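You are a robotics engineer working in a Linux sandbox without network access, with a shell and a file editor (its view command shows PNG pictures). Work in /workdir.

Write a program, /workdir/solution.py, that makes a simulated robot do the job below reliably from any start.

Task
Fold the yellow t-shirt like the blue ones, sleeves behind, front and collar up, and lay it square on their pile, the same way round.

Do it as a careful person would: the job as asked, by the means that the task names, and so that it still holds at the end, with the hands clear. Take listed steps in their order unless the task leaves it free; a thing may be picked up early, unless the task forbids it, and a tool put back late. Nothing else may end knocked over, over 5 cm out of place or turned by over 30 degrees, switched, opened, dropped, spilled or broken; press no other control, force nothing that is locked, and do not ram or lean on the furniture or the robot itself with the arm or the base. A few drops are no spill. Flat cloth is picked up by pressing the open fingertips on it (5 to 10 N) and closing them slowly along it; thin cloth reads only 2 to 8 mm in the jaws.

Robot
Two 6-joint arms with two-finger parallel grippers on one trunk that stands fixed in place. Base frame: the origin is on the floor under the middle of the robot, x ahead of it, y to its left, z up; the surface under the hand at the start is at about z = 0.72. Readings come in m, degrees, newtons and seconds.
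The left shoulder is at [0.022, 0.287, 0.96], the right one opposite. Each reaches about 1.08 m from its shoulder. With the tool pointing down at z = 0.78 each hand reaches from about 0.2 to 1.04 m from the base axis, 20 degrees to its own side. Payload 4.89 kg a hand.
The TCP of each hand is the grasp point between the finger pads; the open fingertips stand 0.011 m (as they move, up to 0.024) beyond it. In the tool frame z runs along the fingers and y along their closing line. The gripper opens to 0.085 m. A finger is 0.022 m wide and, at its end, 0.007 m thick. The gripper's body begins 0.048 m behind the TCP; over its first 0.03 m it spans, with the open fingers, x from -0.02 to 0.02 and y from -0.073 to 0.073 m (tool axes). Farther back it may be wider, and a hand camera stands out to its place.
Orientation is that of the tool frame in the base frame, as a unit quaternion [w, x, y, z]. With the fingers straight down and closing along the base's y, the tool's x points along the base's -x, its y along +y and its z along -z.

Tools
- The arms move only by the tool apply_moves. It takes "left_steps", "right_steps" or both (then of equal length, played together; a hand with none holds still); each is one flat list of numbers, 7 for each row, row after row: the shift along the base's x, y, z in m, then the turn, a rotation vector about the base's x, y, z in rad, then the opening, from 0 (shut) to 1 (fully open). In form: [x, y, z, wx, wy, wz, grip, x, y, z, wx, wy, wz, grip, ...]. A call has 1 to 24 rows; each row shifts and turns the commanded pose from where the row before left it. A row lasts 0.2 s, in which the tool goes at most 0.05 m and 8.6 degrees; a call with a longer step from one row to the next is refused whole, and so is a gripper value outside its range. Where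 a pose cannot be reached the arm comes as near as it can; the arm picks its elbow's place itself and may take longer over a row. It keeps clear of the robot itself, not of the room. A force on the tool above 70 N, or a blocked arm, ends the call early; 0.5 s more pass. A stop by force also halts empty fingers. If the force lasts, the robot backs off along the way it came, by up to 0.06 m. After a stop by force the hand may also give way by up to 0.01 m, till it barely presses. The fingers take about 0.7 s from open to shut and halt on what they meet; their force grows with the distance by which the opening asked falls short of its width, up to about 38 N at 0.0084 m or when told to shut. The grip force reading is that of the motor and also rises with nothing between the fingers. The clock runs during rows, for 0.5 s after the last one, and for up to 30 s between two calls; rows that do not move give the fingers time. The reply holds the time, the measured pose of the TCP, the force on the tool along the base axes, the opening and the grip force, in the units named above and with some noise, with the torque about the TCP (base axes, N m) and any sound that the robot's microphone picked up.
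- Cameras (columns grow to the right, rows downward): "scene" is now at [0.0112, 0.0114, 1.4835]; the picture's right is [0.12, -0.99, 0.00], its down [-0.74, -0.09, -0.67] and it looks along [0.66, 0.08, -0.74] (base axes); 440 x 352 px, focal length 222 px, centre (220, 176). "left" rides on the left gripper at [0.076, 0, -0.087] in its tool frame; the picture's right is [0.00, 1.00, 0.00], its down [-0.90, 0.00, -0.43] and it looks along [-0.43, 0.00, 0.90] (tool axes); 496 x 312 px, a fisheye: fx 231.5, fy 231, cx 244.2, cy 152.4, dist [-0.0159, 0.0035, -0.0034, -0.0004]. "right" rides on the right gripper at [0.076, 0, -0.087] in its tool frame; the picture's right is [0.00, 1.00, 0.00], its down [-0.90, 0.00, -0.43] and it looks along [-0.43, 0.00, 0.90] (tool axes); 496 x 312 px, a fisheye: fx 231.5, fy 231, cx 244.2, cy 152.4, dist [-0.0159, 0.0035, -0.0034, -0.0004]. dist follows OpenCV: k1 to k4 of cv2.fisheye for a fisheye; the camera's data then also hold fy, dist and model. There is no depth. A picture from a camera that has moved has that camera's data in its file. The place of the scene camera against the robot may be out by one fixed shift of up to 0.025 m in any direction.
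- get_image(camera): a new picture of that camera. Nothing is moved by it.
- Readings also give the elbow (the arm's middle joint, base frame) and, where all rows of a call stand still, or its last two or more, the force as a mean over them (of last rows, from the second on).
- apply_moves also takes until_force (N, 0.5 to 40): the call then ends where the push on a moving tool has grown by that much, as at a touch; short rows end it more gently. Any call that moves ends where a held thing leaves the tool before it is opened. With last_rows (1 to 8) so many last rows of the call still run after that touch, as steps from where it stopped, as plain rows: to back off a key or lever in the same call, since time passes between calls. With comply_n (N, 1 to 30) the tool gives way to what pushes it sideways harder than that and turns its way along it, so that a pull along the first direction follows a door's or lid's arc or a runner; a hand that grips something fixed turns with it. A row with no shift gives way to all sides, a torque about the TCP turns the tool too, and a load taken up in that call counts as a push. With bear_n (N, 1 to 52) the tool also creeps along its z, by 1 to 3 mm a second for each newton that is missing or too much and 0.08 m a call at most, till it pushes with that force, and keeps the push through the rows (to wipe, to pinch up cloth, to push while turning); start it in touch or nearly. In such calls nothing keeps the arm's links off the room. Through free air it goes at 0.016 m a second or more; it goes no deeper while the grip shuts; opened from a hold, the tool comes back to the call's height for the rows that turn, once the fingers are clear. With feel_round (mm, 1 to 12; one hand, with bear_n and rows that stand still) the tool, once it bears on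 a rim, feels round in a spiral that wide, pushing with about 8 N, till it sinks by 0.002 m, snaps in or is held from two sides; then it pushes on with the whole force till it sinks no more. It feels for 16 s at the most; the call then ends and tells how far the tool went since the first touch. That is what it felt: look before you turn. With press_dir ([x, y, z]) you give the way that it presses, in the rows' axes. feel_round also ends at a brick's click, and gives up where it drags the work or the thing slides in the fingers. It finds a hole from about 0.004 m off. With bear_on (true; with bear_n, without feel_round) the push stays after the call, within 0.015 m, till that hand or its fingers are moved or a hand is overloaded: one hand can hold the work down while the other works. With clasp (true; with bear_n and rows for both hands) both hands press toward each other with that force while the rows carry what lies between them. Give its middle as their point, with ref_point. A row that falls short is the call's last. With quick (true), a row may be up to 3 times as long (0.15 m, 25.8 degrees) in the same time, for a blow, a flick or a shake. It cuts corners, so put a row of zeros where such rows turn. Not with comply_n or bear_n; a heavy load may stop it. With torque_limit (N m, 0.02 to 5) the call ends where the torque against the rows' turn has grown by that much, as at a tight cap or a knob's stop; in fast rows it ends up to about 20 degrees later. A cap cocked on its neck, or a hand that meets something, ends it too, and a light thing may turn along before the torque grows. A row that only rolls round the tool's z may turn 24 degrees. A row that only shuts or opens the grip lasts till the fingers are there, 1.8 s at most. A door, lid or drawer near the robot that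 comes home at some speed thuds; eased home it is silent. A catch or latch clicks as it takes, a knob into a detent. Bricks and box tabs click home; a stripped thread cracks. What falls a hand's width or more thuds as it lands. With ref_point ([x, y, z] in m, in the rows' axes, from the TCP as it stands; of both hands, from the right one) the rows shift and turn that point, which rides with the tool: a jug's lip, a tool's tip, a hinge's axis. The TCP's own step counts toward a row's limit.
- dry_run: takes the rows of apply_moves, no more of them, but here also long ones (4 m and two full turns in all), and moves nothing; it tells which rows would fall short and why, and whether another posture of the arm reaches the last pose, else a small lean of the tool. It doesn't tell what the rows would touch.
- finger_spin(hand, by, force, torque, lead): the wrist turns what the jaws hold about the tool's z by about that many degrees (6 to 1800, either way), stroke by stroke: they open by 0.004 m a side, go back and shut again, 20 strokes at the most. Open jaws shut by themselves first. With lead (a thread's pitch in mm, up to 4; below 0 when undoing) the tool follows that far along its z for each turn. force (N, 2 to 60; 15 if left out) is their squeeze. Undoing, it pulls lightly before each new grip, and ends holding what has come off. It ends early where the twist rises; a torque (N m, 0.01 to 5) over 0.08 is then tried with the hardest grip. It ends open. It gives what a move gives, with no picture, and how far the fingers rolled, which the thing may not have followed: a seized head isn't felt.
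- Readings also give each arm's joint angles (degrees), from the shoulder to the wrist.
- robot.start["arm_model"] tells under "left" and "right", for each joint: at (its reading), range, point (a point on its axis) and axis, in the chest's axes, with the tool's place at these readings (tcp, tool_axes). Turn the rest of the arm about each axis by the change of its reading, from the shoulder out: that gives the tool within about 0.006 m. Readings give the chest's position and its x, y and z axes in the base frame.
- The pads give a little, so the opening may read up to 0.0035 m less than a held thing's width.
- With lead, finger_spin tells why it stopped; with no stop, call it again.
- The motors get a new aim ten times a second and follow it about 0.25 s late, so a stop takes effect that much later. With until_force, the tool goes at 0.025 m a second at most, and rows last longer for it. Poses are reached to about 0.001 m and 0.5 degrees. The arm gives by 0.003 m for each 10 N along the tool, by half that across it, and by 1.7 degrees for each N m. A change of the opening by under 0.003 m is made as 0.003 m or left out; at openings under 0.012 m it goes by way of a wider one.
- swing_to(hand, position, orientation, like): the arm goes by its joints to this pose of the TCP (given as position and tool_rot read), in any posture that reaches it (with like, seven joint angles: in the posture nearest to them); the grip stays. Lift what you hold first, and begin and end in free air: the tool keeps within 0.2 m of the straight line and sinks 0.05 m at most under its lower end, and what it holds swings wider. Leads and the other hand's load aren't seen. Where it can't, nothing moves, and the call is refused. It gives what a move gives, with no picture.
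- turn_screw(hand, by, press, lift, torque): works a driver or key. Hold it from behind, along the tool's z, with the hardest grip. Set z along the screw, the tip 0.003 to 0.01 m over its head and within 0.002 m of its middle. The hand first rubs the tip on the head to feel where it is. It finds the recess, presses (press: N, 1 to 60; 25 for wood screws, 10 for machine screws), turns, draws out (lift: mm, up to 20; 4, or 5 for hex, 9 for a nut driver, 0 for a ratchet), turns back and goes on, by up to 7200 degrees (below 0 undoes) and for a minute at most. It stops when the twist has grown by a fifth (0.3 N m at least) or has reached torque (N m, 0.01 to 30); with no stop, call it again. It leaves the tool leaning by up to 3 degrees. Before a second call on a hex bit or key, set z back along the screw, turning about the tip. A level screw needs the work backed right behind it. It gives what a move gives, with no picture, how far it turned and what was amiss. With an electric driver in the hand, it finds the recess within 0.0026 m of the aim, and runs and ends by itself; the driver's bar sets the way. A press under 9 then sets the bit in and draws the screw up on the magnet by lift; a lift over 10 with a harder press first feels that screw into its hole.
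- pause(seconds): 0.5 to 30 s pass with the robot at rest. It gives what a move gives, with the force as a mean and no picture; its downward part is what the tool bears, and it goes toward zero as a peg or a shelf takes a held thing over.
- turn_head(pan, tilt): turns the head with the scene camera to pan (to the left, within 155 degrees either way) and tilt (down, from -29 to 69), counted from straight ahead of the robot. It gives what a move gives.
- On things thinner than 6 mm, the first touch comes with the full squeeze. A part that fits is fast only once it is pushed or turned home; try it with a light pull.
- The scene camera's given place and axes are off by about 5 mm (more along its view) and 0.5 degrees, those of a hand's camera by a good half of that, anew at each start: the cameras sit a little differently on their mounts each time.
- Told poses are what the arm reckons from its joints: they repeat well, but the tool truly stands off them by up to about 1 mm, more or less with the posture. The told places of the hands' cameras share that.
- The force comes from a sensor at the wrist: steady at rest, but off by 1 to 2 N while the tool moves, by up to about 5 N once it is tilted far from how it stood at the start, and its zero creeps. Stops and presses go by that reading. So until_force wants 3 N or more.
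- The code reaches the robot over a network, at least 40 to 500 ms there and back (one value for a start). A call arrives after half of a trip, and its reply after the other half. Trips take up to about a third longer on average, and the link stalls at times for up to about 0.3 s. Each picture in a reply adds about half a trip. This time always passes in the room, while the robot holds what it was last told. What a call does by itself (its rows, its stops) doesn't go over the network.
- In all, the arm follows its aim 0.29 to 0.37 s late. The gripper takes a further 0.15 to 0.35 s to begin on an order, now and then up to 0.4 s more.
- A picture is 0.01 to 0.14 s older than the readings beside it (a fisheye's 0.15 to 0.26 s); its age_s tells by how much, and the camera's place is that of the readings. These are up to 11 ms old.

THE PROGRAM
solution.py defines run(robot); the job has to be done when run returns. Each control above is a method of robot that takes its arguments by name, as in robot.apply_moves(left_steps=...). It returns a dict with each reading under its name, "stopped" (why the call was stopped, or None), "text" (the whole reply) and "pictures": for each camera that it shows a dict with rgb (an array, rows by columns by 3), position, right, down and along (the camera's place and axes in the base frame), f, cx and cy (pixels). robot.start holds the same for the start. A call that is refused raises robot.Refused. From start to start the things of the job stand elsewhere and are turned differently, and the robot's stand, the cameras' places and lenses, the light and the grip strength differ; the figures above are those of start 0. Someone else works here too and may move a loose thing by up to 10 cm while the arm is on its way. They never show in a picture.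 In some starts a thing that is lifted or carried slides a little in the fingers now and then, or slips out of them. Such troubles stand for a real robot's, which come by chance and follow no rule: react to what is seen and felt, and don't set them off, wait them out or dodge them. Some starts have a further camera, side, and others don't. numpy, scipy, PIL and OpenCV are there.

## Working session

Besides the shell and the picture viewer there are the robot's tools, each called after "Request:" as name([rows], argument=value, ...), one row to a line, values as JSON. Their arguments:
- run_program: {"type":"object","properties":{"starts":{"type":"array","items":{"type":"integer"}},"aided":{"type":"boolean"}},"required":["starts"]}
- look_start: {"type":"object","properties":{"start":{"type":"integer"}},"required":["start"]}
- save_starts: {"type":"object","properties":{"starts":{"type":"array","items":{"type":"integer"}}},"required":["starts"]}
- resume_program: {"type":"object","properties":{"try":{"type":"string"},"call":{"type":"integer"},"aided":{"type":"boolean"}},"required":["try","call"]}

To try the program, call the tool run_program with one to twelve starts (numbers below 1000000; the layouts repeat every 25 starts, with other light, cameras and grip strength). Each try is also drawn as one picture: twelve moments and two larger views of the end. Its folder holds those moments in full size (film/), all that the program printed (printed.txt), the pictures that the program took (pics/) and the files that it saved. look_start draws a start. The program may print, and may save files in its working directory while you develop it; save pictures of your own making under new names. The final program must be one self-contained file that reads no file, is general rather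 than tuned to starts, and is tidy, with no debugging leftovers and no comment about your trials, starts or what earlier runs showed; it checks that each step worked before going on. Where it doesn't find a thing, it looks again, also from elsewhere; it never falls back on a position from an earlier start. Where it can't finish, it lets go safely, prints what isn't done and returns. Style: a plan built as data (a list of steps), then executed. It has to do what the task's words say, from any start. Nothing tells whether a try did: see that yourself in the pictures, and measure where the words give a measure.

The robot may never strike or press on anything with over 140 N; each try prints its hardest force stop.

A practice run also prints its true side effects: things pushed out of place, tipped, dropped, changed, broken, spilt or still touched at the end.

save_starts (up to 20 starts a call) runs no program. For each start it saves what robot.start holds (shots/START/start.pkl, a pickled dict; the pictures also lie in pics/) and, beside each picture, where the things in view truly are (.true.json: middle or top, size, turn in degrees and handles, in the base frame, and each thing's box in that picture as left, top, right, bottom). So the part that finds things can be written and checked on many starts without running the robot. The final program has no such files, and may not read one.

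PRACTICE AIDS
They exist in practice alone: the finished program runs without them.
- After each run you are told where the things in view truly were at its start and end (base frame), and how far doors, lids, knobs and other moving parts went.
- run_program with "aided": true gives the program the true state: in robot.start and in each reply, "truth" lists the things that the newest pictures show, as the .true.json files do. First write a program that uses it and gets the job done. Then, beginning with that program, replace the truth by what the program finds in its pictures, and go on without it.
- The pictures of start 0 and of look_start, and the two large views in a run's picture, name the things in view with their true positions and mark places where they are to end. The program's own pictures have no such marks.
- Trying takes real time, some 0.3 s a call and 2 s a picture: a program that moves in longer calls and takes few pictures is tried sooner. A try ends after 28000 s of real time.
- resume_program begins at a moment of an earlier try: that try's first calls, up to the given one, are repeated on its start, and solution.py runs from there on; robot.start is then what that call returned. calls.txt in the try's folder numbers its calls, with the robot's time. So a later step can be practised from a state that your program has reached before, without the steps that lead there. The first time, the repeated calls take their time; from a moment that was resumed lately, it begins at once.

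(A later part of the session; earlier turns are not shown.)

```bash
cd /workdir; ls; ls runs; wc -l src/* dev/*; cat src/a_core.py
```

```text
__pycache__
dev
lib0.py
pics
runs
shots
solution.py
src
start0
002_start1
004_start0
005_start0
005_start1
005_start11
005_start8
006_start1
007_start0
008_start0
008_start1
008_start10
008_start11
008_start12
008_start13
008_start2
008_start21
008_start24
008_start3
008_start7
008_start9
009_start0
009_start1
009_start10
009_start11
009_start12
009_start13
009_start2
009_start21
009_start24
009_start3
009_start7
009_start9
  380 src/a_core.py
  113 src/b_room.py
   39 src/c_sheet.py
  200 src/d_skills.py
  109 dev/base.py
   96 dev/exp1.py
   27 dev/hooks.py
    2 dev/mk.sh
   54 dev/mock.py
   13 dev/mont.py
   18 dev/t_feas.py
   22 dev/t_lay.py
   13 dev/t_table.py
   79 dev/tables.pkl
 1165 total
"""Fold the yellow t-shirt like the blue ones and lay it square on their pile."""
from dataclasses import dataclass, replace

import cv2
import numpy as np
from scipy import ndimage, optimize
from scipy.spatial.transform import Rotation

HANDS = ("left", "right")
SIDE = {"left": 1.0, "right": -1.0}
OTHER = {"left": "right", "right": "left"}
TABLE_Z = 0.72
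FULL_OPEN = 0.085


class Setback(Exception):
    """A step did not have the effect that it was meant to have."""


# ---------------------------------------------------------------- plane geometry

def unit(v):
    v = np.asarray(v, float)
    return v / np.maximum(np.linalg.norm(v, axis=-1, keepdims=True), 1e-9)


def norm(v):
    return np.linalg.norm(v, axis=-1)


def heading(angle):
    return np.stack([np.cos(angle), np.sin(angle)], -1)


def bearing(v):
    return np.arctan2(v[..., 1], v[..., 0])


def left_of(v):
    return np.stack([-v[..., 1], v[..., 0]], -1)


def wrap(angle, period=2 * np.pi):
    return (angle + period / 2) % period - period / 2


def at(xy, height):
    """The point so high over the table."""
    return np.array([xy[0], xy[1], TABLE_Z + height])


# ---------------------------------------------------------------- kinematics

UPPER_ARM, FOREARM, WRIST_SIDE, WRIST_OUT, HAND_LENGTH = 0.425, 0.392, 0.134, 0.0997, 0.2422
BASE = {hand: np.array([0.06, 0.42 * SIDE[hand], 0.96]) for hand in HANDS}
LONGEST, SHORTEST = UPPER_ARM + FOREARM - 0.022, 0.20
POINTING_DOWN = Rotation.from_quat([0, 1, 0, 0])


def arm_plane(hand, wrist):
    """The level axes along and across the plane in which the arm bends."""
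    d = wrist[..., :2] - BASE[hand][:2]
    along = heading(bearing(d) + SIDE[hand] * np.arcsin(np.minimum(WRIST_SIDE / norm(d), 1.0)))
    flat = np.zeros_like(along[..., :1])
    return np.concatenate([along, flat], -1), np.concatenate([left_of(along), flat], -1)


def stretch(hand, position, axis):
    """How far the end of the forearm is from the shoulder at this pose."""
    wrist = position - HAND_LENGTH * axis
    along, across = arm_plane(hand, wrist)
    end = wrist - WRIST_OUT * unit(np.cross(axis, across)) - BASE[hand]
    return np.hypot((end * along).sum(-1), end[..., 2])


def outward(hand, xy):
    return unit(np.asarray(xy)[..., :2] - BASE[hand][:2])


def lean_needed(hand, xy, height):
    """The least lean of the fingers, away from the arm's base, that reaches points at this height (pi: none does)."""
    radii, leans = np.arange(0.16, 1.2, 0.01), np.radians(np.arange(0, 61, 1.5))
    leans = np.concatenate([leans, -leans[1:20]])
    points = np.array([at(BASE[hand][:2] + [radius, 0], height) for radius in radii])[:, None]
    length = stretch(hand, points, finger_axis(np.outer(leans, [1, 0])))
    fits = (length < LONGEST) & (length > SHORTEST)
    least = np.where(fits.any(-1), np.abs(leans[fits.argmax(-1)]), np.pi)
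    return np.interp(norm(np.asarray(xy) - BASE[hand][:2]), radii, least)


def tip_standoff(opening):
    """How far the fingertips stand beyond the TCP; the fingers swing on an arc."""
    return 0.011 + 0.057 * (np.sqrt(1 - (opening / 0.114 - 0.087) ** 2) - 0.755)


@dataclass
class Pose:
    """At yaw 0 the hand's camera looks ahead; tilt is the level vector (rad) that the fingers lean towards."""
    position: np.ndarray
    yaw: float
    tilt: np.ndarray
    opening: float

    def rotation(self):
        lean = Rotation.from_rotvec([self.tilt[1], -self.tilt[0], 0])
        return lean * Rotation.from_rotvec([0, 0, self.yaw]) * POINTING_DOWN

    def towards(self, other, share):
        return Pose(*(a + share * (b - a) for a, b in zip(vars(self).values(), vars(other).values())))


def within_reach(hand, pose):
    """The same pose, leaning as much more as the arm needs to get there."""
    out = outward(hand, pose.position)
    extra = np.radians(np.arange(0, 60, 0.5))
    extra = np.concatenate([extra, -extra[1:60]])
    tilts = pose.tilt + extra[:, None] * out
    length = stretch(hand, pose.position, finger_axis(tilts))
    excess = np.maximum(np.maximum(length - LONGEST, SHORTEST - length), 0)
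    return replace(pose, tilt=tilts[excess.argmin()])


def yaw_in_range(hand, xy, yaw, period=2 * np.pi):
    """The equivalent yaw that is nearest to the middle of the wrist's range."""
    middle = bearing(outward(hand, xy)) + SIDE[hand] * 0.2
    return middle + wrap(yaw - middle, period)


def finger_axis(tilt):
    angle = norm(tilt)[..., None]
    return np.concatenate([np.sin(angle) * unit(tilt), -np.cos(angle)], -1)


def arm_links(hand, tcp, axis):
    """The arm up to the gripper as (end, end, radius) capsules, with the elbow up."""
    base, up = BASE[hand], np.array([0.0, 0.0, 1.0])
    wrist = tcp - HAND_LENGTH * axis
    along, across = arm_plane(hand, wrist)
    inward = -SIDE[hand] * across
    corner = wrist - WRIST_OUT * unit(np.cross(axis, across))
    forearm_end = corner - WRIST_SIDE * inward
    x, z = (forearm_end - base) @ along, forearm_end[2] - base[2]
    span = np.hypot(x, z)
    rise = np.arctan2(z, x) + np.arccos(min(1.0, (UPPER_ARM ** 2 + span ** 2 - FOREARM ** 2) / (2 * UPPER_ARM * span)))
    elbow = base + UPPER_ARM * (np.cos(rise) * along + np.sin(rise) * up)
    return [(base - 0.17 * up, base, 0.08), (base, base + 0.15 * inward, 0.08),
            (base + 0.138 * inward, elbow + 0.138 * inward, 0.065), (elbow + 0.14 * inward, elbow, 0.08),
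            (elbow, forearm_end, 0.055), (forearm_end, corner, 0.06), (corner, wrist, 0.06),
            (wrist - 0.02 * axis, tcp - 0.09 * axis, 0.055)]


def arm_outline(reading, hand):
    """The whole arm, with its gripper and camera, as capsules."""
    w, x, y, z = reading[hand + "_tool_rot"]
    ex, ey, ez = Rotation.from_quat([x, y, z, w]).as_matrix().T
    tcp, gap = np.array(reading[hand + "_position"]), reading[hand + "_opening"] / 2 + 0.005
    return arm_links(hand, tcp, ez) + [
        (tcp - 0.07 * ez - 0.045 * ey, tcp - 0.07 * ez + 0.045 * ey, 0.04),
        (tcp - 0.1 * ez, tcp - 0.095 * ez + 0.076 * ex, 0.03),
        *((tcp - 0.05 * ez + side * ey, tcp + 0.012 * ez + side * ey, 0.018) for side in (-gap, gap))]


def arm_gap(poses):
    """The air between the two arms at these poses."""
    beads = []
    for hand in HANDS:
        pose = within_reach(hand, poses[hand])
        axis = finger_axis(pose.tilt)
        parts = arm_links(hand, pose.position, axis) + [(pose.position - 0.09 * axis, pose.position - 0.05 * axis, 0.075)]
        beads.append(np.array([[*(a + share * (b - a)), radius] for a, b, radius in parts
                               for share in np.linspace(0, 1, 2 + int(norm(b - a) / 0.06))]))
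    a, b = beads[0][:, None], beads[1]
    return (norm(a[..., :3] - b[:, :3]) - a[..., 3] - b[:, 3]).min()


# ---------------------------------------------------------------- motion

class Arms:
    """Moves the two hands through waypoints and keeps the newest readings."""

    def __init__(self, robot):
        self.robot = robot
        self.reading = robot.start
        self.pose = {}
        for hand in HANDS:
            width = self.reading[hand + "_opening"]
            self.pose[hand] = self.measured(hand, 0.0 if width < 0.015 else min(width, FULL_OPEN))

    def position(self, hand):
        return np.array(self.reading[hand + "_position"])

    def rotation(self, hand):
        w, x, y, z = self.reading[hand + "_tool_rot"]
        return Rotation.from_quat([x, y, z, w])

    def measured(self, hand, opening):
        axis = self.rotation(hand).apply([0, 0, 1])
        pose = Pose(self.position(hand), 0.0, unit(axis[:2]) * np.arccos(np.clip(-axis[2], -1, 1)), opening)
        yaw = (pose.rotation().inv() * self.rotation(hand)).as_rotvec()[2]
        return replace(pose, yaw=yaw_in_range(hand, pose.position, -yaw))

    def holds(self, hand):
        return self.pose[hand].opening == 0 and self.reading[hand + "_opening"] > 0.0008

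    def move(self, *waypoints, step=0.045, settle=0, **options):
        """Each waypoint maps hands to the Pose fields that change; "rows" and "step" slow it down."""
        quick = step > 0.05
        hands = [hand for hand in HANDS if any(hand in point for point in waypoints)]
        track = {hand: [] for hand in hands}
        now = dict(self.pose)
        for point in waypoints:
            goal = {hand: replace(now[hand], **point.get(hand, {})) for hand in hands}
            count = point.get("rows", 1)
            for hand in hands:
                a, b = within_reach(hand, now[hand]), within_reach(hand, goal[hand])
                turn = np.hypot(b.yaw - a.yaw, norm(b.tilt - a.tilt))
                count = max(count, norm(b.position - a.position) / point.get("step", step),
                            turn / (0.28 if quick else 0.13))
            count = int(np.ceil(count))
            for hand in hands:
                track[hand] += [within_reach(hand, now[hand].towards(goal[hand], (i + 1) / count))
                                for i in range(count)]
            now.update(goal)
        for hand in hands:
            track[hand] += track[hand][-1:] * settle
        stopped = self.play(track, quick, options)
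        for hand in hands:
            missed = norm(self.position(hand) - now[hand].position) > 0.012
            self.pose[hand] = self.measured(hand, now[hand].opening) if missed else now[hand]
            if stopped and not missed:
                self.pose[hand] = replace(now[hand], position=self.position(hand))
            if missed and not (stopped and "until_force" in options):
                raise Setback(f"the {hand} hand did not get where it was sent")
        return stopped

    def press(self, openings, force):
        """Go through these openings while the fingertips bear down with this force."""
        steps = {hand + "_steps": [v for width in widths for v in (0, 0, 0, 0, 0, 0, width / FULL_OPEN)]
                 for hand, widths in openings.items()}
        self.reading = self.robot.apply_moves(**steps, bear_n=force)
        for hand, widths in openings.items():
            self.pose[hand] = replace(self.pose[hand], position=self.position(hand), opening=widths[-1])

    def play(self, track, quick, options):
        longest, widest = (0.14, 0.42) if quick else (0.049, 0.147)
        last = {hand: (self.position(hand), self.rotation(hand)) for hand in track}
        rows = {hand: [] for hand in track}
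        for poses in zip(*track.values()):
            steps = {}
            for hand, pose in zip(track, poses):
                shift, turn = pose.position - last[hand][0], (pose.rotation() * last[hand][1].inv()).as_rotvec()
                steps[hand], last[hand] = (shift, turn, pose.opening), (pose.position, pose.rotation())
            parts = max(int(max(norm(s) / longest, norm(t) / widest)) + 1 for s, t, _ in steps.values())
            for hand, (shift, turn, opening) in steps.items():
                rows[hand] += [[*shift / parts, *turn / parts, np.clip(opening / FULL_OPEN, 0, 1)]] * parts
        if quick:
            options = dict(options, quick=True)
        for first in range(0, len(next(iter(rows.values()))), 24):
            steps = {hand + "_steps": [float(v) for row in rows[hand][first:first + 24] for v in row]
                     for hand in rows}
            self.reading = self.robot.apply_moves(**steps, **options)
            if self.reading["stopped"]:
                break
        return self.reading["stopped"]


# ---------------------------------------------------------------- cameras

OWN_FINGERS = np.array([(25, 312), (60, 228), (108, 226), (130, 188), (165, 179), (176, 212), (160, 275),
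                        (328, 275), (311, 212), (322, 179), (358, 188), (380, 226), (428, 228), (465, 312)])


def project(picture, points):
    """Pixel columns and rows of points given in the base frame."""
    d = points - np.asarray(picture["position"])
    x, y, z = (d @ np.asarray(picture[axis]) for axis in ("right", "down", "along"))
    if picture.get("model") == "fisheye":
        radius = np.hypot(x, y) + 1e-9
        angle = np.arctan2(radius, z)
        scale = angle * np.polyval([*picture["dist"][::-1], 1.0], np.minimum(angle, 1.4) ** 2) / radius
    else:
        scale = 1 / np.maximum(z, 1e-3)
    return picture["cx"] + picture["f"] * x * scale, picture["cy"] + picture.get("fy", picture["f"]) * y * scale


def rays(picture, u, v):
    """Unit directions in the base frame through these pixels."""
    x, y = (u - picture["cx"]) / picture["f"], (v - picture["cy"]) / picture.get("fy", picture["f"])
    z = np.ones_like(x)
    if picture.get("model") == "fisheye":
        radius = np.hypot(x, y) + 1e-9
        z = radius / np.tan(radius / np.polyval([*picture["dist"][::-1], 1.0], radius ** 2))
    return unit(np.stack([x, y, z], -1) @ np.array([picture["right"], picture["down"], picture["along"]]))


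def unobstructed(picture, camera, reading):
    """The pixels that show the room rather than the robot or the lens's rim."""
    height, width = picture["rgb"].shape[:2]
    u, v = np.meshgrid(np.arange(1.5, width, 4), np.arange(1.5, height, 4))
    sight = rays(picture, u, v)
    parts = [part for hand in HANDS for part in arm_outline(reading, hand)[:5 if hand == camera else None]]
    parts += [(np.array([x, -0.55, 0.78]), np.array([x, 0.55, 0.78]), 0.05) for x in (0.02, 0.1, 0.17)]
    clear = np.ones(u.shape, bool)
    for a, b, radius in parts:
        beads = a - picture["position"] + np.linspace(0, 1, 2 + int(2 * norm(b - a) / radius))[:, None] * (b - a)
        clear &= (sight @ beads.T < np.sqrt(np.maximum(norm(beads) ** 2 - radius ** 2, 1e-4))).all(-1)
    if camera in HANDS:
        clear &= np.hypot(u - picture["cx"], v - picture["cy"]) < 242
    clear = cv2.resize(clear.astype(np.uint8), (width, height), interpolation=cv2.INTER_NEAREST)
    if camera in HANDS:
        cv2.fillPoly(clear, [OWN_FINGERS], 0)
    return cv2.erode(clear, np.ones((5, 5), np.uint8), borderValue=0)


@dataclass
class Grid:
    """A square map of the table's plane; its rows run against `ahead`, its columns to the right of it."""
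    centre: np.ndarray
    half: float
    cell: float
    ahead: tuple = (1.0, 0.0)

    def __post_init__(self):
        self.size = int(round(2 * self.half / self.cell))
        self.axes = np.stack([-left_of(np.asarray(self.ahead)), -np.asarray(self.ahead)])
        self.xy = self.place(np.stack(np.meshgrid(np.arange(self.size), np.arange(self.size)), -1))

    def place(self, pixels):
        return self.centre[:2] + (pixels - (self.size - 1) / 2) * self.cell @ self.axes

    def pixel(self, xy):
        return (xy - self.centre[:2]) @ self.axes.T / self.cell + (self.size - 1) / 2

    def sample(self, image, xy):
        pixels = self.pixel(np.asarray(xy))
        return ndimage.map_coordinates(image, [pixels[..., 1].ravel(), pixels[..., 0].ravel()], output=float,
                                       order=1, mode="nearest").reshape(pixels.shape[:-1])


class View:
    """A picture, and which part of it the robot leaves free."""

    def __init__(self, picture, camera, reading):
        self.picture, self.camera = picture, camera
        self.clear = unobstructed(picture, camera, reading)

    def flattened(self, grid, height):
        """The picture as seen from straight above, for things at this height: colours and validity."""
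        points = np.dstack([grid.xy, np.full(grid.xy.shape[:2], TABLE_Z + height)])
        u, v = (a.astype(np.float32) for a in project(self.picture, points))
        return (cv2.remap(self.picture["rgb"], u, v, cv2.INTER_CUBIC).astype(np.float32),
                cv2.remap(self.clear, u, v, cv2.INTER_NEAREST) > 0)

    def sharpness(self, xy):
        """Pixels per metre of table, along the worse direction."""
        eye = np.asarray(self.picture["position"])
        height = eye[2] - TABLE_Z
        return self.picture["f"] * height / (norm(xy - eye[:2]) ** 2 + height ** 2)


def yellowness(rgb):
    r, g, b = np.moveaxis(rgb.astype(np.float32), -1, 0)
    return 2 * (np.minimum(r, g) - b) / (r + g + 20) * (g > 0.66 * r) * (g < 1.2 * r)


def blueness(rgb):
    r, _, b = np.moveaxis(rgb.astype(np.float32), -1, 0)
    return 2 * (b - r) / (r + b + 20)


def largest_blob(mask):
    count, labels, stats, _ = cv2.connectedComponentsWithStats(mask.astype(np.uint8))
    return labels == 1 + stats[1:, cv2.CC_STAT_AREA].argmax() if count > 1 else np.zeros(mask.shape, bool)


def opened(mask, cells):
    disc = cv2.getStructuringElement(cv2.MORPH_ELLIPSE, (cells, cells))
    return cv2.morphologyEx(mask.astype(np.uint8), cv2.MORPH_OPEN, disc) > 0
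```

```bash
cd /workdir; cat src/b_room.py src/c_sheet.py src/d_skills.py
```

```text
# ---------------------------------------------------------------- finding the table

@dataclass
class Table:
    """A rectangle: `inward` points away from the robot; the limits are along it and along its left."""
    inward: np.ndarray
    near: float
    far: float
    right: float
    left: float

    def margin(self, xy):
        """How far points lie inside the table's edge."""
        a, b = xy @ self.inward, xy @ left_of(self.inward)
        return np.minimum(np.minimum(a - self.near, self.far - a), np.minimum(b - self.right, self.left - b))


def extra_blue(rgb, valid):
    """Blueness over that of the grey surroundings, which takes out the camera's colour cast."""
    blue = blueness(rgb)
    return (blue - np.median(blue[valid])) * valid if valid.any() else np.zeros_like(blue)


def find_yellow(views):
    """Where the largest yellow thing lies, roughly; None if there is none."""
    grid = Grid(np.array([0.55, 0.0]), 1.1, 0.008)
    votes, seen = np.zeros((2, grid.size, grid.size))
    for view in views:
        rgb, valid = view.flattened(grid, 0.02)
        votes += valid & (yellowness(rgb) > 0.4)
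        seen += valid
    blob = largest_blob(opened((votes >= 0.6 * np.maximum(seen, 1)) & (norm(grid.xy) < 1.25), 3))
    return grid.xy[blob].mean(0) if blob.sum() * grid.cell ** 2 > 0.004 else None


def find_table(views, inside):
    """The table's edges are the straight lines round a point on it that all views put in the same place."""
    grid = Grid(inside, 1.2, 0.005)
    slopes = []
    for view in views:
        rgb, valid = view.flattened(grid, 0.0)
        things = opened((yellowness(rgb) > 0.4) | (extra_blue(rgb, valid & (norm(grid.xy - inside) < 0.4)) > 0.12), 3)
        things |= valid & (blueness(rgb) > np.median(blueness(rgb)[valid]) + 0.2) if valid.any() else False
        valid = ndimage.binary_erosion(valid, iterations=4) & ~ndimage.binary_dilation(things, iterations=8)
        shade = np.log(cv2.GaussianBlur(rgb, (0, 0), 1.2) + 10)
        shade = shade + 3 * (shade - shade.mean(-1, keepdims=True))
        gradient = np.stack([cv2.Sobel(shade, cv2.CV_32F, 1, 0), cv2.Sobel(shade, cv2.CV_32F, 0, 1)], -1)
        gradient = gradient @ grid.axes.astype(np.float32)
        gradient /= np.sqrt((gradient ** 2).sum((2, 3), keepdims=True)) + 0.25
        slopes.append((gradient[..., 0] * valid[..., None], gradient[..., 1] * valid[..., None], valid.astype(np.float32)))

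    def evidence(normal, offsets, spread):
        xy = inside + offsets[:, None, None] * normal + spread[:, None] * left_of(normal)
        u, v = np.moveaxis(grid.pixel(xy).astype(np.float32), -1, 0)
        total, weight = np.zeros(len(offsets)), np.full(len(offsets), 0.3 * len(spread))
        for layers in slopes:
            gx, gy, valid = (cv2.remap(layer, u, v, cv2.INTER_LINEAR) for layer in layers)
            count = valid.sum(1)
            total += np.sqrt(count * norm((gx * normal[0] + gy * normal[1]).sum(1)))
            weight += count
        return (total / weight) ** 2

    def first_line(normal, spread):
        offsets = np.arange(0.2, 1.1, 0.005)
        strength = evidence(normal, offsets, spread)
        peaks = (strength == ndimage.maximum_filter1d(strength, 7)) & (strength > max(0.1, 0.55 * strength.max()))
        return offsets[peaks.argmax()] if peaks.any() else None

    offsets, spread = np.arange(0.05, 0.45, 0.005), np.arange(-0.6, 0.6, 0.01)
    angles = bearing(inside) + np.radians(np.arange(-50, 50, 0.7))
    strength = np.array([evidence(-heading(angle), offsets, spread) for angle in angles])
    i, j = np.unravel_index(strength.argmax(), strength.shape)
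    if strength[i, j] < 0.1:
        return None
    inward, near = heading(angles[i]), offsets[j]
    depth = np.arange(0.02 - near, 0.6 - near, 0.01)
    far = first_line(inward, spread)
    left, right = first_line(left_of(inward), -depth), first_line(-left_of(inward), depth)
    a, b = inside @ inward, inside @ left_of(inward)
    return Table(inward, a - near, a + (far or 0.6 - near), b - (right or 0.55), b + (left or 0.55))


# ---------------------------------------------------------------- finding the pile

@dataclass
class Pile:
    """The top shirt of the pile; `ahead` points to its collar."""
    centre: np.ndarray
    ahead: np.ndarray
    width: float
    length: float
    height: float

    def distance(self, xy):
        """How far points lie outside the pile; negative inside."""
        d = xy - self.centre
        a, b = np.abs(d @ self.ahead) - self.length / 2, np.abs(d @ left_of(self.ahead)) - self.width / 2
        return np.hypot(np.maximum(a, 0), np.maximum(b, 0)) + np.minimum(np.maximum(a, b), 0)


def find_blue(views, table):
    """Where the largest blue thing on the table lies, roughly; None if there is none."""
    grid = Grid(np.array([0.55, 0.0]), 1.2, 0.008)
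    on_table = table.margin(grid.xy) > 0.02
    votes, seen = np.zeros((2, grid.size, grid.size))
    for view in views:
        rgb, valid = view.flattened(grid, 0.03)
        votes += extra_blue(rgb, valid & on_table) > 0.17
        seen += valid
    blob = largest_blob(opened(votes >= 0.6 * np.maximum(seen, 1), 5))
    return grid.xy[blob].mean(0) if blob.sum() * grid.cell ** 2 > 0.008 else None


# ---------------------------------------------------------------- the shirt as seen from above

class Sheet:
    """A map of the yellow shirt on the table, put together from several views."""

    def __init__(self, views, centre, table, height=0.004, half=0.45):
        self.views = views
        self.grid = grid = Grid(np.asarray(centre, float), half, 0.002)
        on_table = table.margin(grid.xy) > -0.03
        self.rgb, total = np.zeros((grid.size, grid.size, 3)), np.zeros((grid.size, grid.size))
        for view in views:
            rgb, valid = view.flattened(grid, height)
            bare = valid & (table.margin(grid.xy) > 0.02) & (yellowness(rgb) < 0.2)
            if bare.sum() > 500:
                fade = np.minimum(cv2.distanceTransform(valid.astype(np.uint8), cv2.DIST_L2, 3) / 6, 1)
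                weight = fade ** 2 * (view.sharpness(grid.xy) / 400) ** 12
                self.rgb += weight[..., None] * rgb * 150 / np.median(rgb[bare], 0)
                total += weight
        self.known = total > 0
        self.rgb /= np.maximum(total, 1e-30)[..., None]
        yellow = cv2.GaussianBlur(yellowness(self.rgb), (0, 0), 0.8)
        self.mask = ndimage.binary_fill_holes(largest_blob(opened((yellow > 0.36) & on_table, 3)))
        self.points = grid.xy[self.mask]
        self.area = len(self.points) * grid.cell ** 2
        if self.area < 0.004:
            raise Setback("the yellow shirt is not in sight")
        self.centre = self.points.mean(0)
        contour = max(cv2.findContours(self.mask.astype(np.uint8), cv2.RETR_EXTERNAL, cv2.CHAIN_APPROX_NONE)[0], key=len)
        self.outline = grid.place(contour[:, 0].astype(float))
        self.hidden = (grid.sample(ndimage.binary_dilation(~self.known, iterations=3), self.outline) > 0).mean()

    def inward(self, tip):
        """The direction from a point of the outline into the cloth."""
        return unit(self.points[norm(self.points - tip) < 0.04].mean(0) - tip)

    def farthest(self, origin):
        return self.outline[norm(self.outline - origin).argmax()]


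# ---------------------------------------------------------------- handling cloth

FREE_STEP = 0.085
UPRIGHT = np.zeros(2)


@dataclass
class Grip:
    """A pinch at `xy`, with the fingers closing along `across`, on cloth up to `thickness` high."""
    xy: np.ndarray
    across: np.ndarray
    width: float = 0.045
    thickness: float = 0.012


@dataclass
class Lay:
    """The hands come down while they travel `run` along `way`; their middle ends at `end`."""
    end: np.ndarray
    way: np.ndarray
    run: float
    offsets: dict
    cost: float

    def spot(self, hand, before_end=0.0):
        return self.end - before_end * self.way + self.offsets[hand] * left_of(self.way)


class Cell:
    """The robot at its table: looking, pinching and laying down."""

    def __init__(self, robot):
        self.robot, self.arms = robot, Arms(robot)
        self.table = self.pile = self.sheet = None

    # ---- looking

    def shoot(self, *cameras):
        views = []
        for camera in cameras:
            reply = self.robot.get_image(camera=camera)
            views.append(View(reply["pictures"][camera], camera, self.arms.reading))
        return views

    def viewpoint(self, hand, target, height, aside=0.0):
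        """A pose with the target in the free part of the hand's picture, `aside` to the hand's own side of it."""
        way = outward(hand, target)
        for lean in np.radians([0, -8, 5, -16, 10, 15, 20, 25, 30, 35, 40, 45]):
            pose = Pose(np.zeros(3), yaw_in_range(hand, target, bearing(way)), lean * way, FULL_OPEN)
            eye = target - height * np.tan(lean + 0.22) * way + SIDE[hand] * aside * left_of(way)
            pose.position = at(eye, height) - pose.rotation().apply([0.076, 0, -0.087])
            if SHORTEST + 0.05 < stretch(hand, pose.position, finger_axis(pose.tilt)) < LONGEST:
                return pose
        return None

    def parked(self, hand, work):
        """A pose out of the way of the other hand, which works at `work`."""
        way = bearing(outward(hand, work)) + SIDE[hand] * 0.6
        way = SIDE[hand] * max(SIDE[hand] * way, -0.1)
        return dict(position=at(BASE[hand][:2] + 0.5 * heading(way), 0.36), yaw=way, tilt=UPRIGHT, opening=FULL_OPEN)

    def look(self, target, hands=HANDS, height=0.46, first=()):
        """Views of a place on the table from these hands, after the waypoints `first`."""
        for aside in np.arange(0.1 if len(hands) > 1 else 0.0, 0.45, 0.03):
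            poses = {hand: self.viewpoint(hand, target, height, aside) for hand in hands}
            able = [hand for hand in hands if poses[hand]]
            poses = {hand: pose or Pose(**self.parked(hand, target)) for hand, pose in poses.items()}
            if arm_gap({**self.arms.pose, **poses}) > 0.05:
                break
        self.arms.move(*first, {hand: vars(pose) for hand, pose in poses.items()}, step=FREE_STEP, settle=2)
        return self.shoot(*able)

    def room(self, xy):
        """The distance to the table's edge or the pile."""
        return np.minimum(self.table.margin(xy), self.pile.distance(xy) - 0.025)

    def best_hand(self, *spots):
        """The hand that works at these spots with most ease."""
        def strain(hand):
            return max(lean_needed(hand, xy, 0.025) + abs(norm(xy - BASE[hand][:2]) - 0.62) for xy in spots)
        return min(HANDS, key=strain)

    # ---- pinching and letting go

    def pinch_pose(self, hand, grip):
        """The pose with the open fingertips just over the cloth."""
        pose = Pose(at(grip.xy, 0.025), 0.0, UPRIGHT, grip.width)
        pose = within_reach(hand, pose)
        lean = norm(pose.tilt)
        if lean > 0.62:
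            raise Setback(f"the cloth is out of the {hand} hand's reach")
        yaw = bearing(pose.tilt) if lean > 0.06 else bearing(grip.across) + np.pi / 2
        pose.yaw = yaw_in_range(hand, grip.xy, yaw, np.pi)
        pose.position = (at(grip.xy, grip.thickness + 0.002 + 0.011 * np.sin(lean))
                         - tip_standoff(grip.width) * finger_axis(pose.tilt))
        return pose

    def pinch(self, grips, park=False):
        poses = {hand: self.pinch_pose(hand, grip) for hand, grip in grips.items()}
        above = {hand: vars(replace(pose, position=pose.position + [0, 0, 0.06])) for hand, pose in poses.items()}
        if park:
            above.update({OTHER[hand]: self.parked(OTHER[hand], grip.xy) for hand, grip in grips.items()})
        self.arms.move(above, {"rows": 1}, {**{hand: vars(pose) for hand, pose in poses.items()}, "step": 0.032},
                       step=FREE_STEP)
        self.squeeze(grips)
        for hand in grips:
            if not self.arms.holds(hand):
                raise Setback(f"the {hand} hand caught no cloth")

    def squeeze(self, grips):
        """Press the open fingertips on the cloth and close them along it."""
        self.arms.press({hand: [grip.width, grip.width * 0.5, 0.0] for hand, grip in grips.items()}, 6.0)

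    def let_go(self, hands, width=0.04):
        """Waypoints that open these hands and draw them up."""
        pose = self.arms.pose
        return [{hand: dict(opening=width) for hand in hands},
                {**{hand: dict(position=pose[hand].position + [0, 0, 0.07]) for hand in hands}, "step": 0.036}]

    def check_hold(self, hands):
        for hand in hands:
            if not self.arms.holds(hand):
                raise Setback(f"the cloth slipped out of the {hand} hand")

    # ---- laying down what hangs from the hands

    def plan_lay(self, offsets, hang, halves, picker=None, wish=None):
        """Where to lay cloth that hangs `hang` long; it spreads halves[0] to each side at the hands, halves[1] below.

        `offsets` places the holding hands to the left of their way; `picker` has to reach the lower end."""
        grid = Grid(np.array([0.6, 0.0]), 0.9, 0.025)
        ends = grid.xy[self.table.margin(grid.xy) > 0.03][:, None]
        ways = heading(np.radians(np.arange(0, 360, 7.5)))
        side = left_of(ways)
        here = np.mean([self.arms.position(hand)[:2] for hand in offsets], 0)
        lays = []
        for share in (1.1, 1.0, 0.9, 0.8, 0.7):
            run = share * hang
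            tail = ends - min(run, hang) * ways
            cost = 6 * (1.1 - share) + 0.3 * norm(tail - here) + (wish(ends, ways) if wish else 0)
            for along in np.linspace(0, 1, 4):
                half = halves[0] + min(1.0, 1.5 * along) * (halves[1] - halves[0])
                for sign in (-1, 0, 1):
                    room = self.room(ends + along * (tail - ends) + sign * half * side)
                    cost += 12 * np.maximum(0.03 - room, 0) + 0.5 * np.maximum(0.08 - room, 0)
            for hand, offset in offsets.items():
                high = lean_needed(hand, ends - run * ways + offset * side, hang + 0.06)
                low = lean_needed(hand, ends + offset * side, 0.03)
                cost += 0.4 * high + 1.5 * low + 30 * (np.maximum(high - 0.95, 0) + np.maximum(low - 0.6, 0))
            if picker:
                lean = lean_needed(picker, tail, 0.025)
                cost += 2 * lean + 30 * np.maximum(lean - 0.3, 0)
            for index in np.argsort(cost, None)[:400]:
                i, j = np.unravel_index(index, cost.shape)
                lays.append(Lay(ends[i, 0], ways[j], run, offsets, cost[i, j]))
        for lay in sorted(lays, key=lambda lay: lay.cost):
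            if self.arms_stay_apart(lay, hang, picker):
                return lay
        raise Setback("there is no room to lay the shirt down")

    def arms_stay_apart(self, lay, hang, picker):
        def pose(xy, height):
            return Pose(at(xy, height), 0.0, UPRIGHT, 0.0)
        moments = [{hand: pose(lay.spot(hand, back), height) for hand in lay.offsets}
                   for back, height in ((0.0, 0.03), (lay.run, hang + 0.06))]
        if picker:
            moments[0].setdefault(picker, pose(lay.end - hang * lay.way, 0.03))
        return all(arm_gap(poses) > 0.03 for poses in moments if len(poses) == 2)

    def held_at(self, lay, back, height):
        """The waypoint with the holding hands `back` before the lay's end, closing along its way."""
        point = {}
        for hand in lay.offsets:
            xy = lay.spot(hand, back)
            middle = yaw_in_range(hand, lay.spot(hand, lay.run / 2), bearing(lay.way) + np.pi / 2, np.pi)
            point[hand] = dict(position=at(xy, height), yaw=middle, tilt=UPRIGHT)
        return point

    def hoist(self, lay, hang, aside=None):
        """Lift the held cloth clear of the table and carry it to where the lay begins."""
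        height = hang + 0.06
        goal = self.held_at(lay, lay.run, height)
        middle = np.mean([self.arms.position(hand)[:2] for hand in lay.offsets], 0)
        shift = (self.sheet.centre - middle) * 0.7
        up = {}
        for hand in lay.offsets:
            xy = self.arms.position(hand)[:2] + shift
            while lean_needed(hand, xy, 0.8 * height) > 0.8:
                xy = xy + 0.05 * (goal[hand]["position"][:2] - xy)
            up[hand] = dict(position=at(xy, 0.8 * height))
        self.arms.move({**up, **(aside or {})}, goal)
        self.check_hold(lay.offsets)

    def lay_down(self, lay, hang):
        steep = self.held_at(lay, lay.run, min(lay.run, hang + 0.02))
        low = self.held_at(lay, max(lay.run - hang - 0.02, 0.0) + 0.02, 0.055)
        self.arms.move(steep, low, {**self.held_at(lay, 0.0, 0.036), "step": 0.025})
        self.check_hold(lay.offsets)
```

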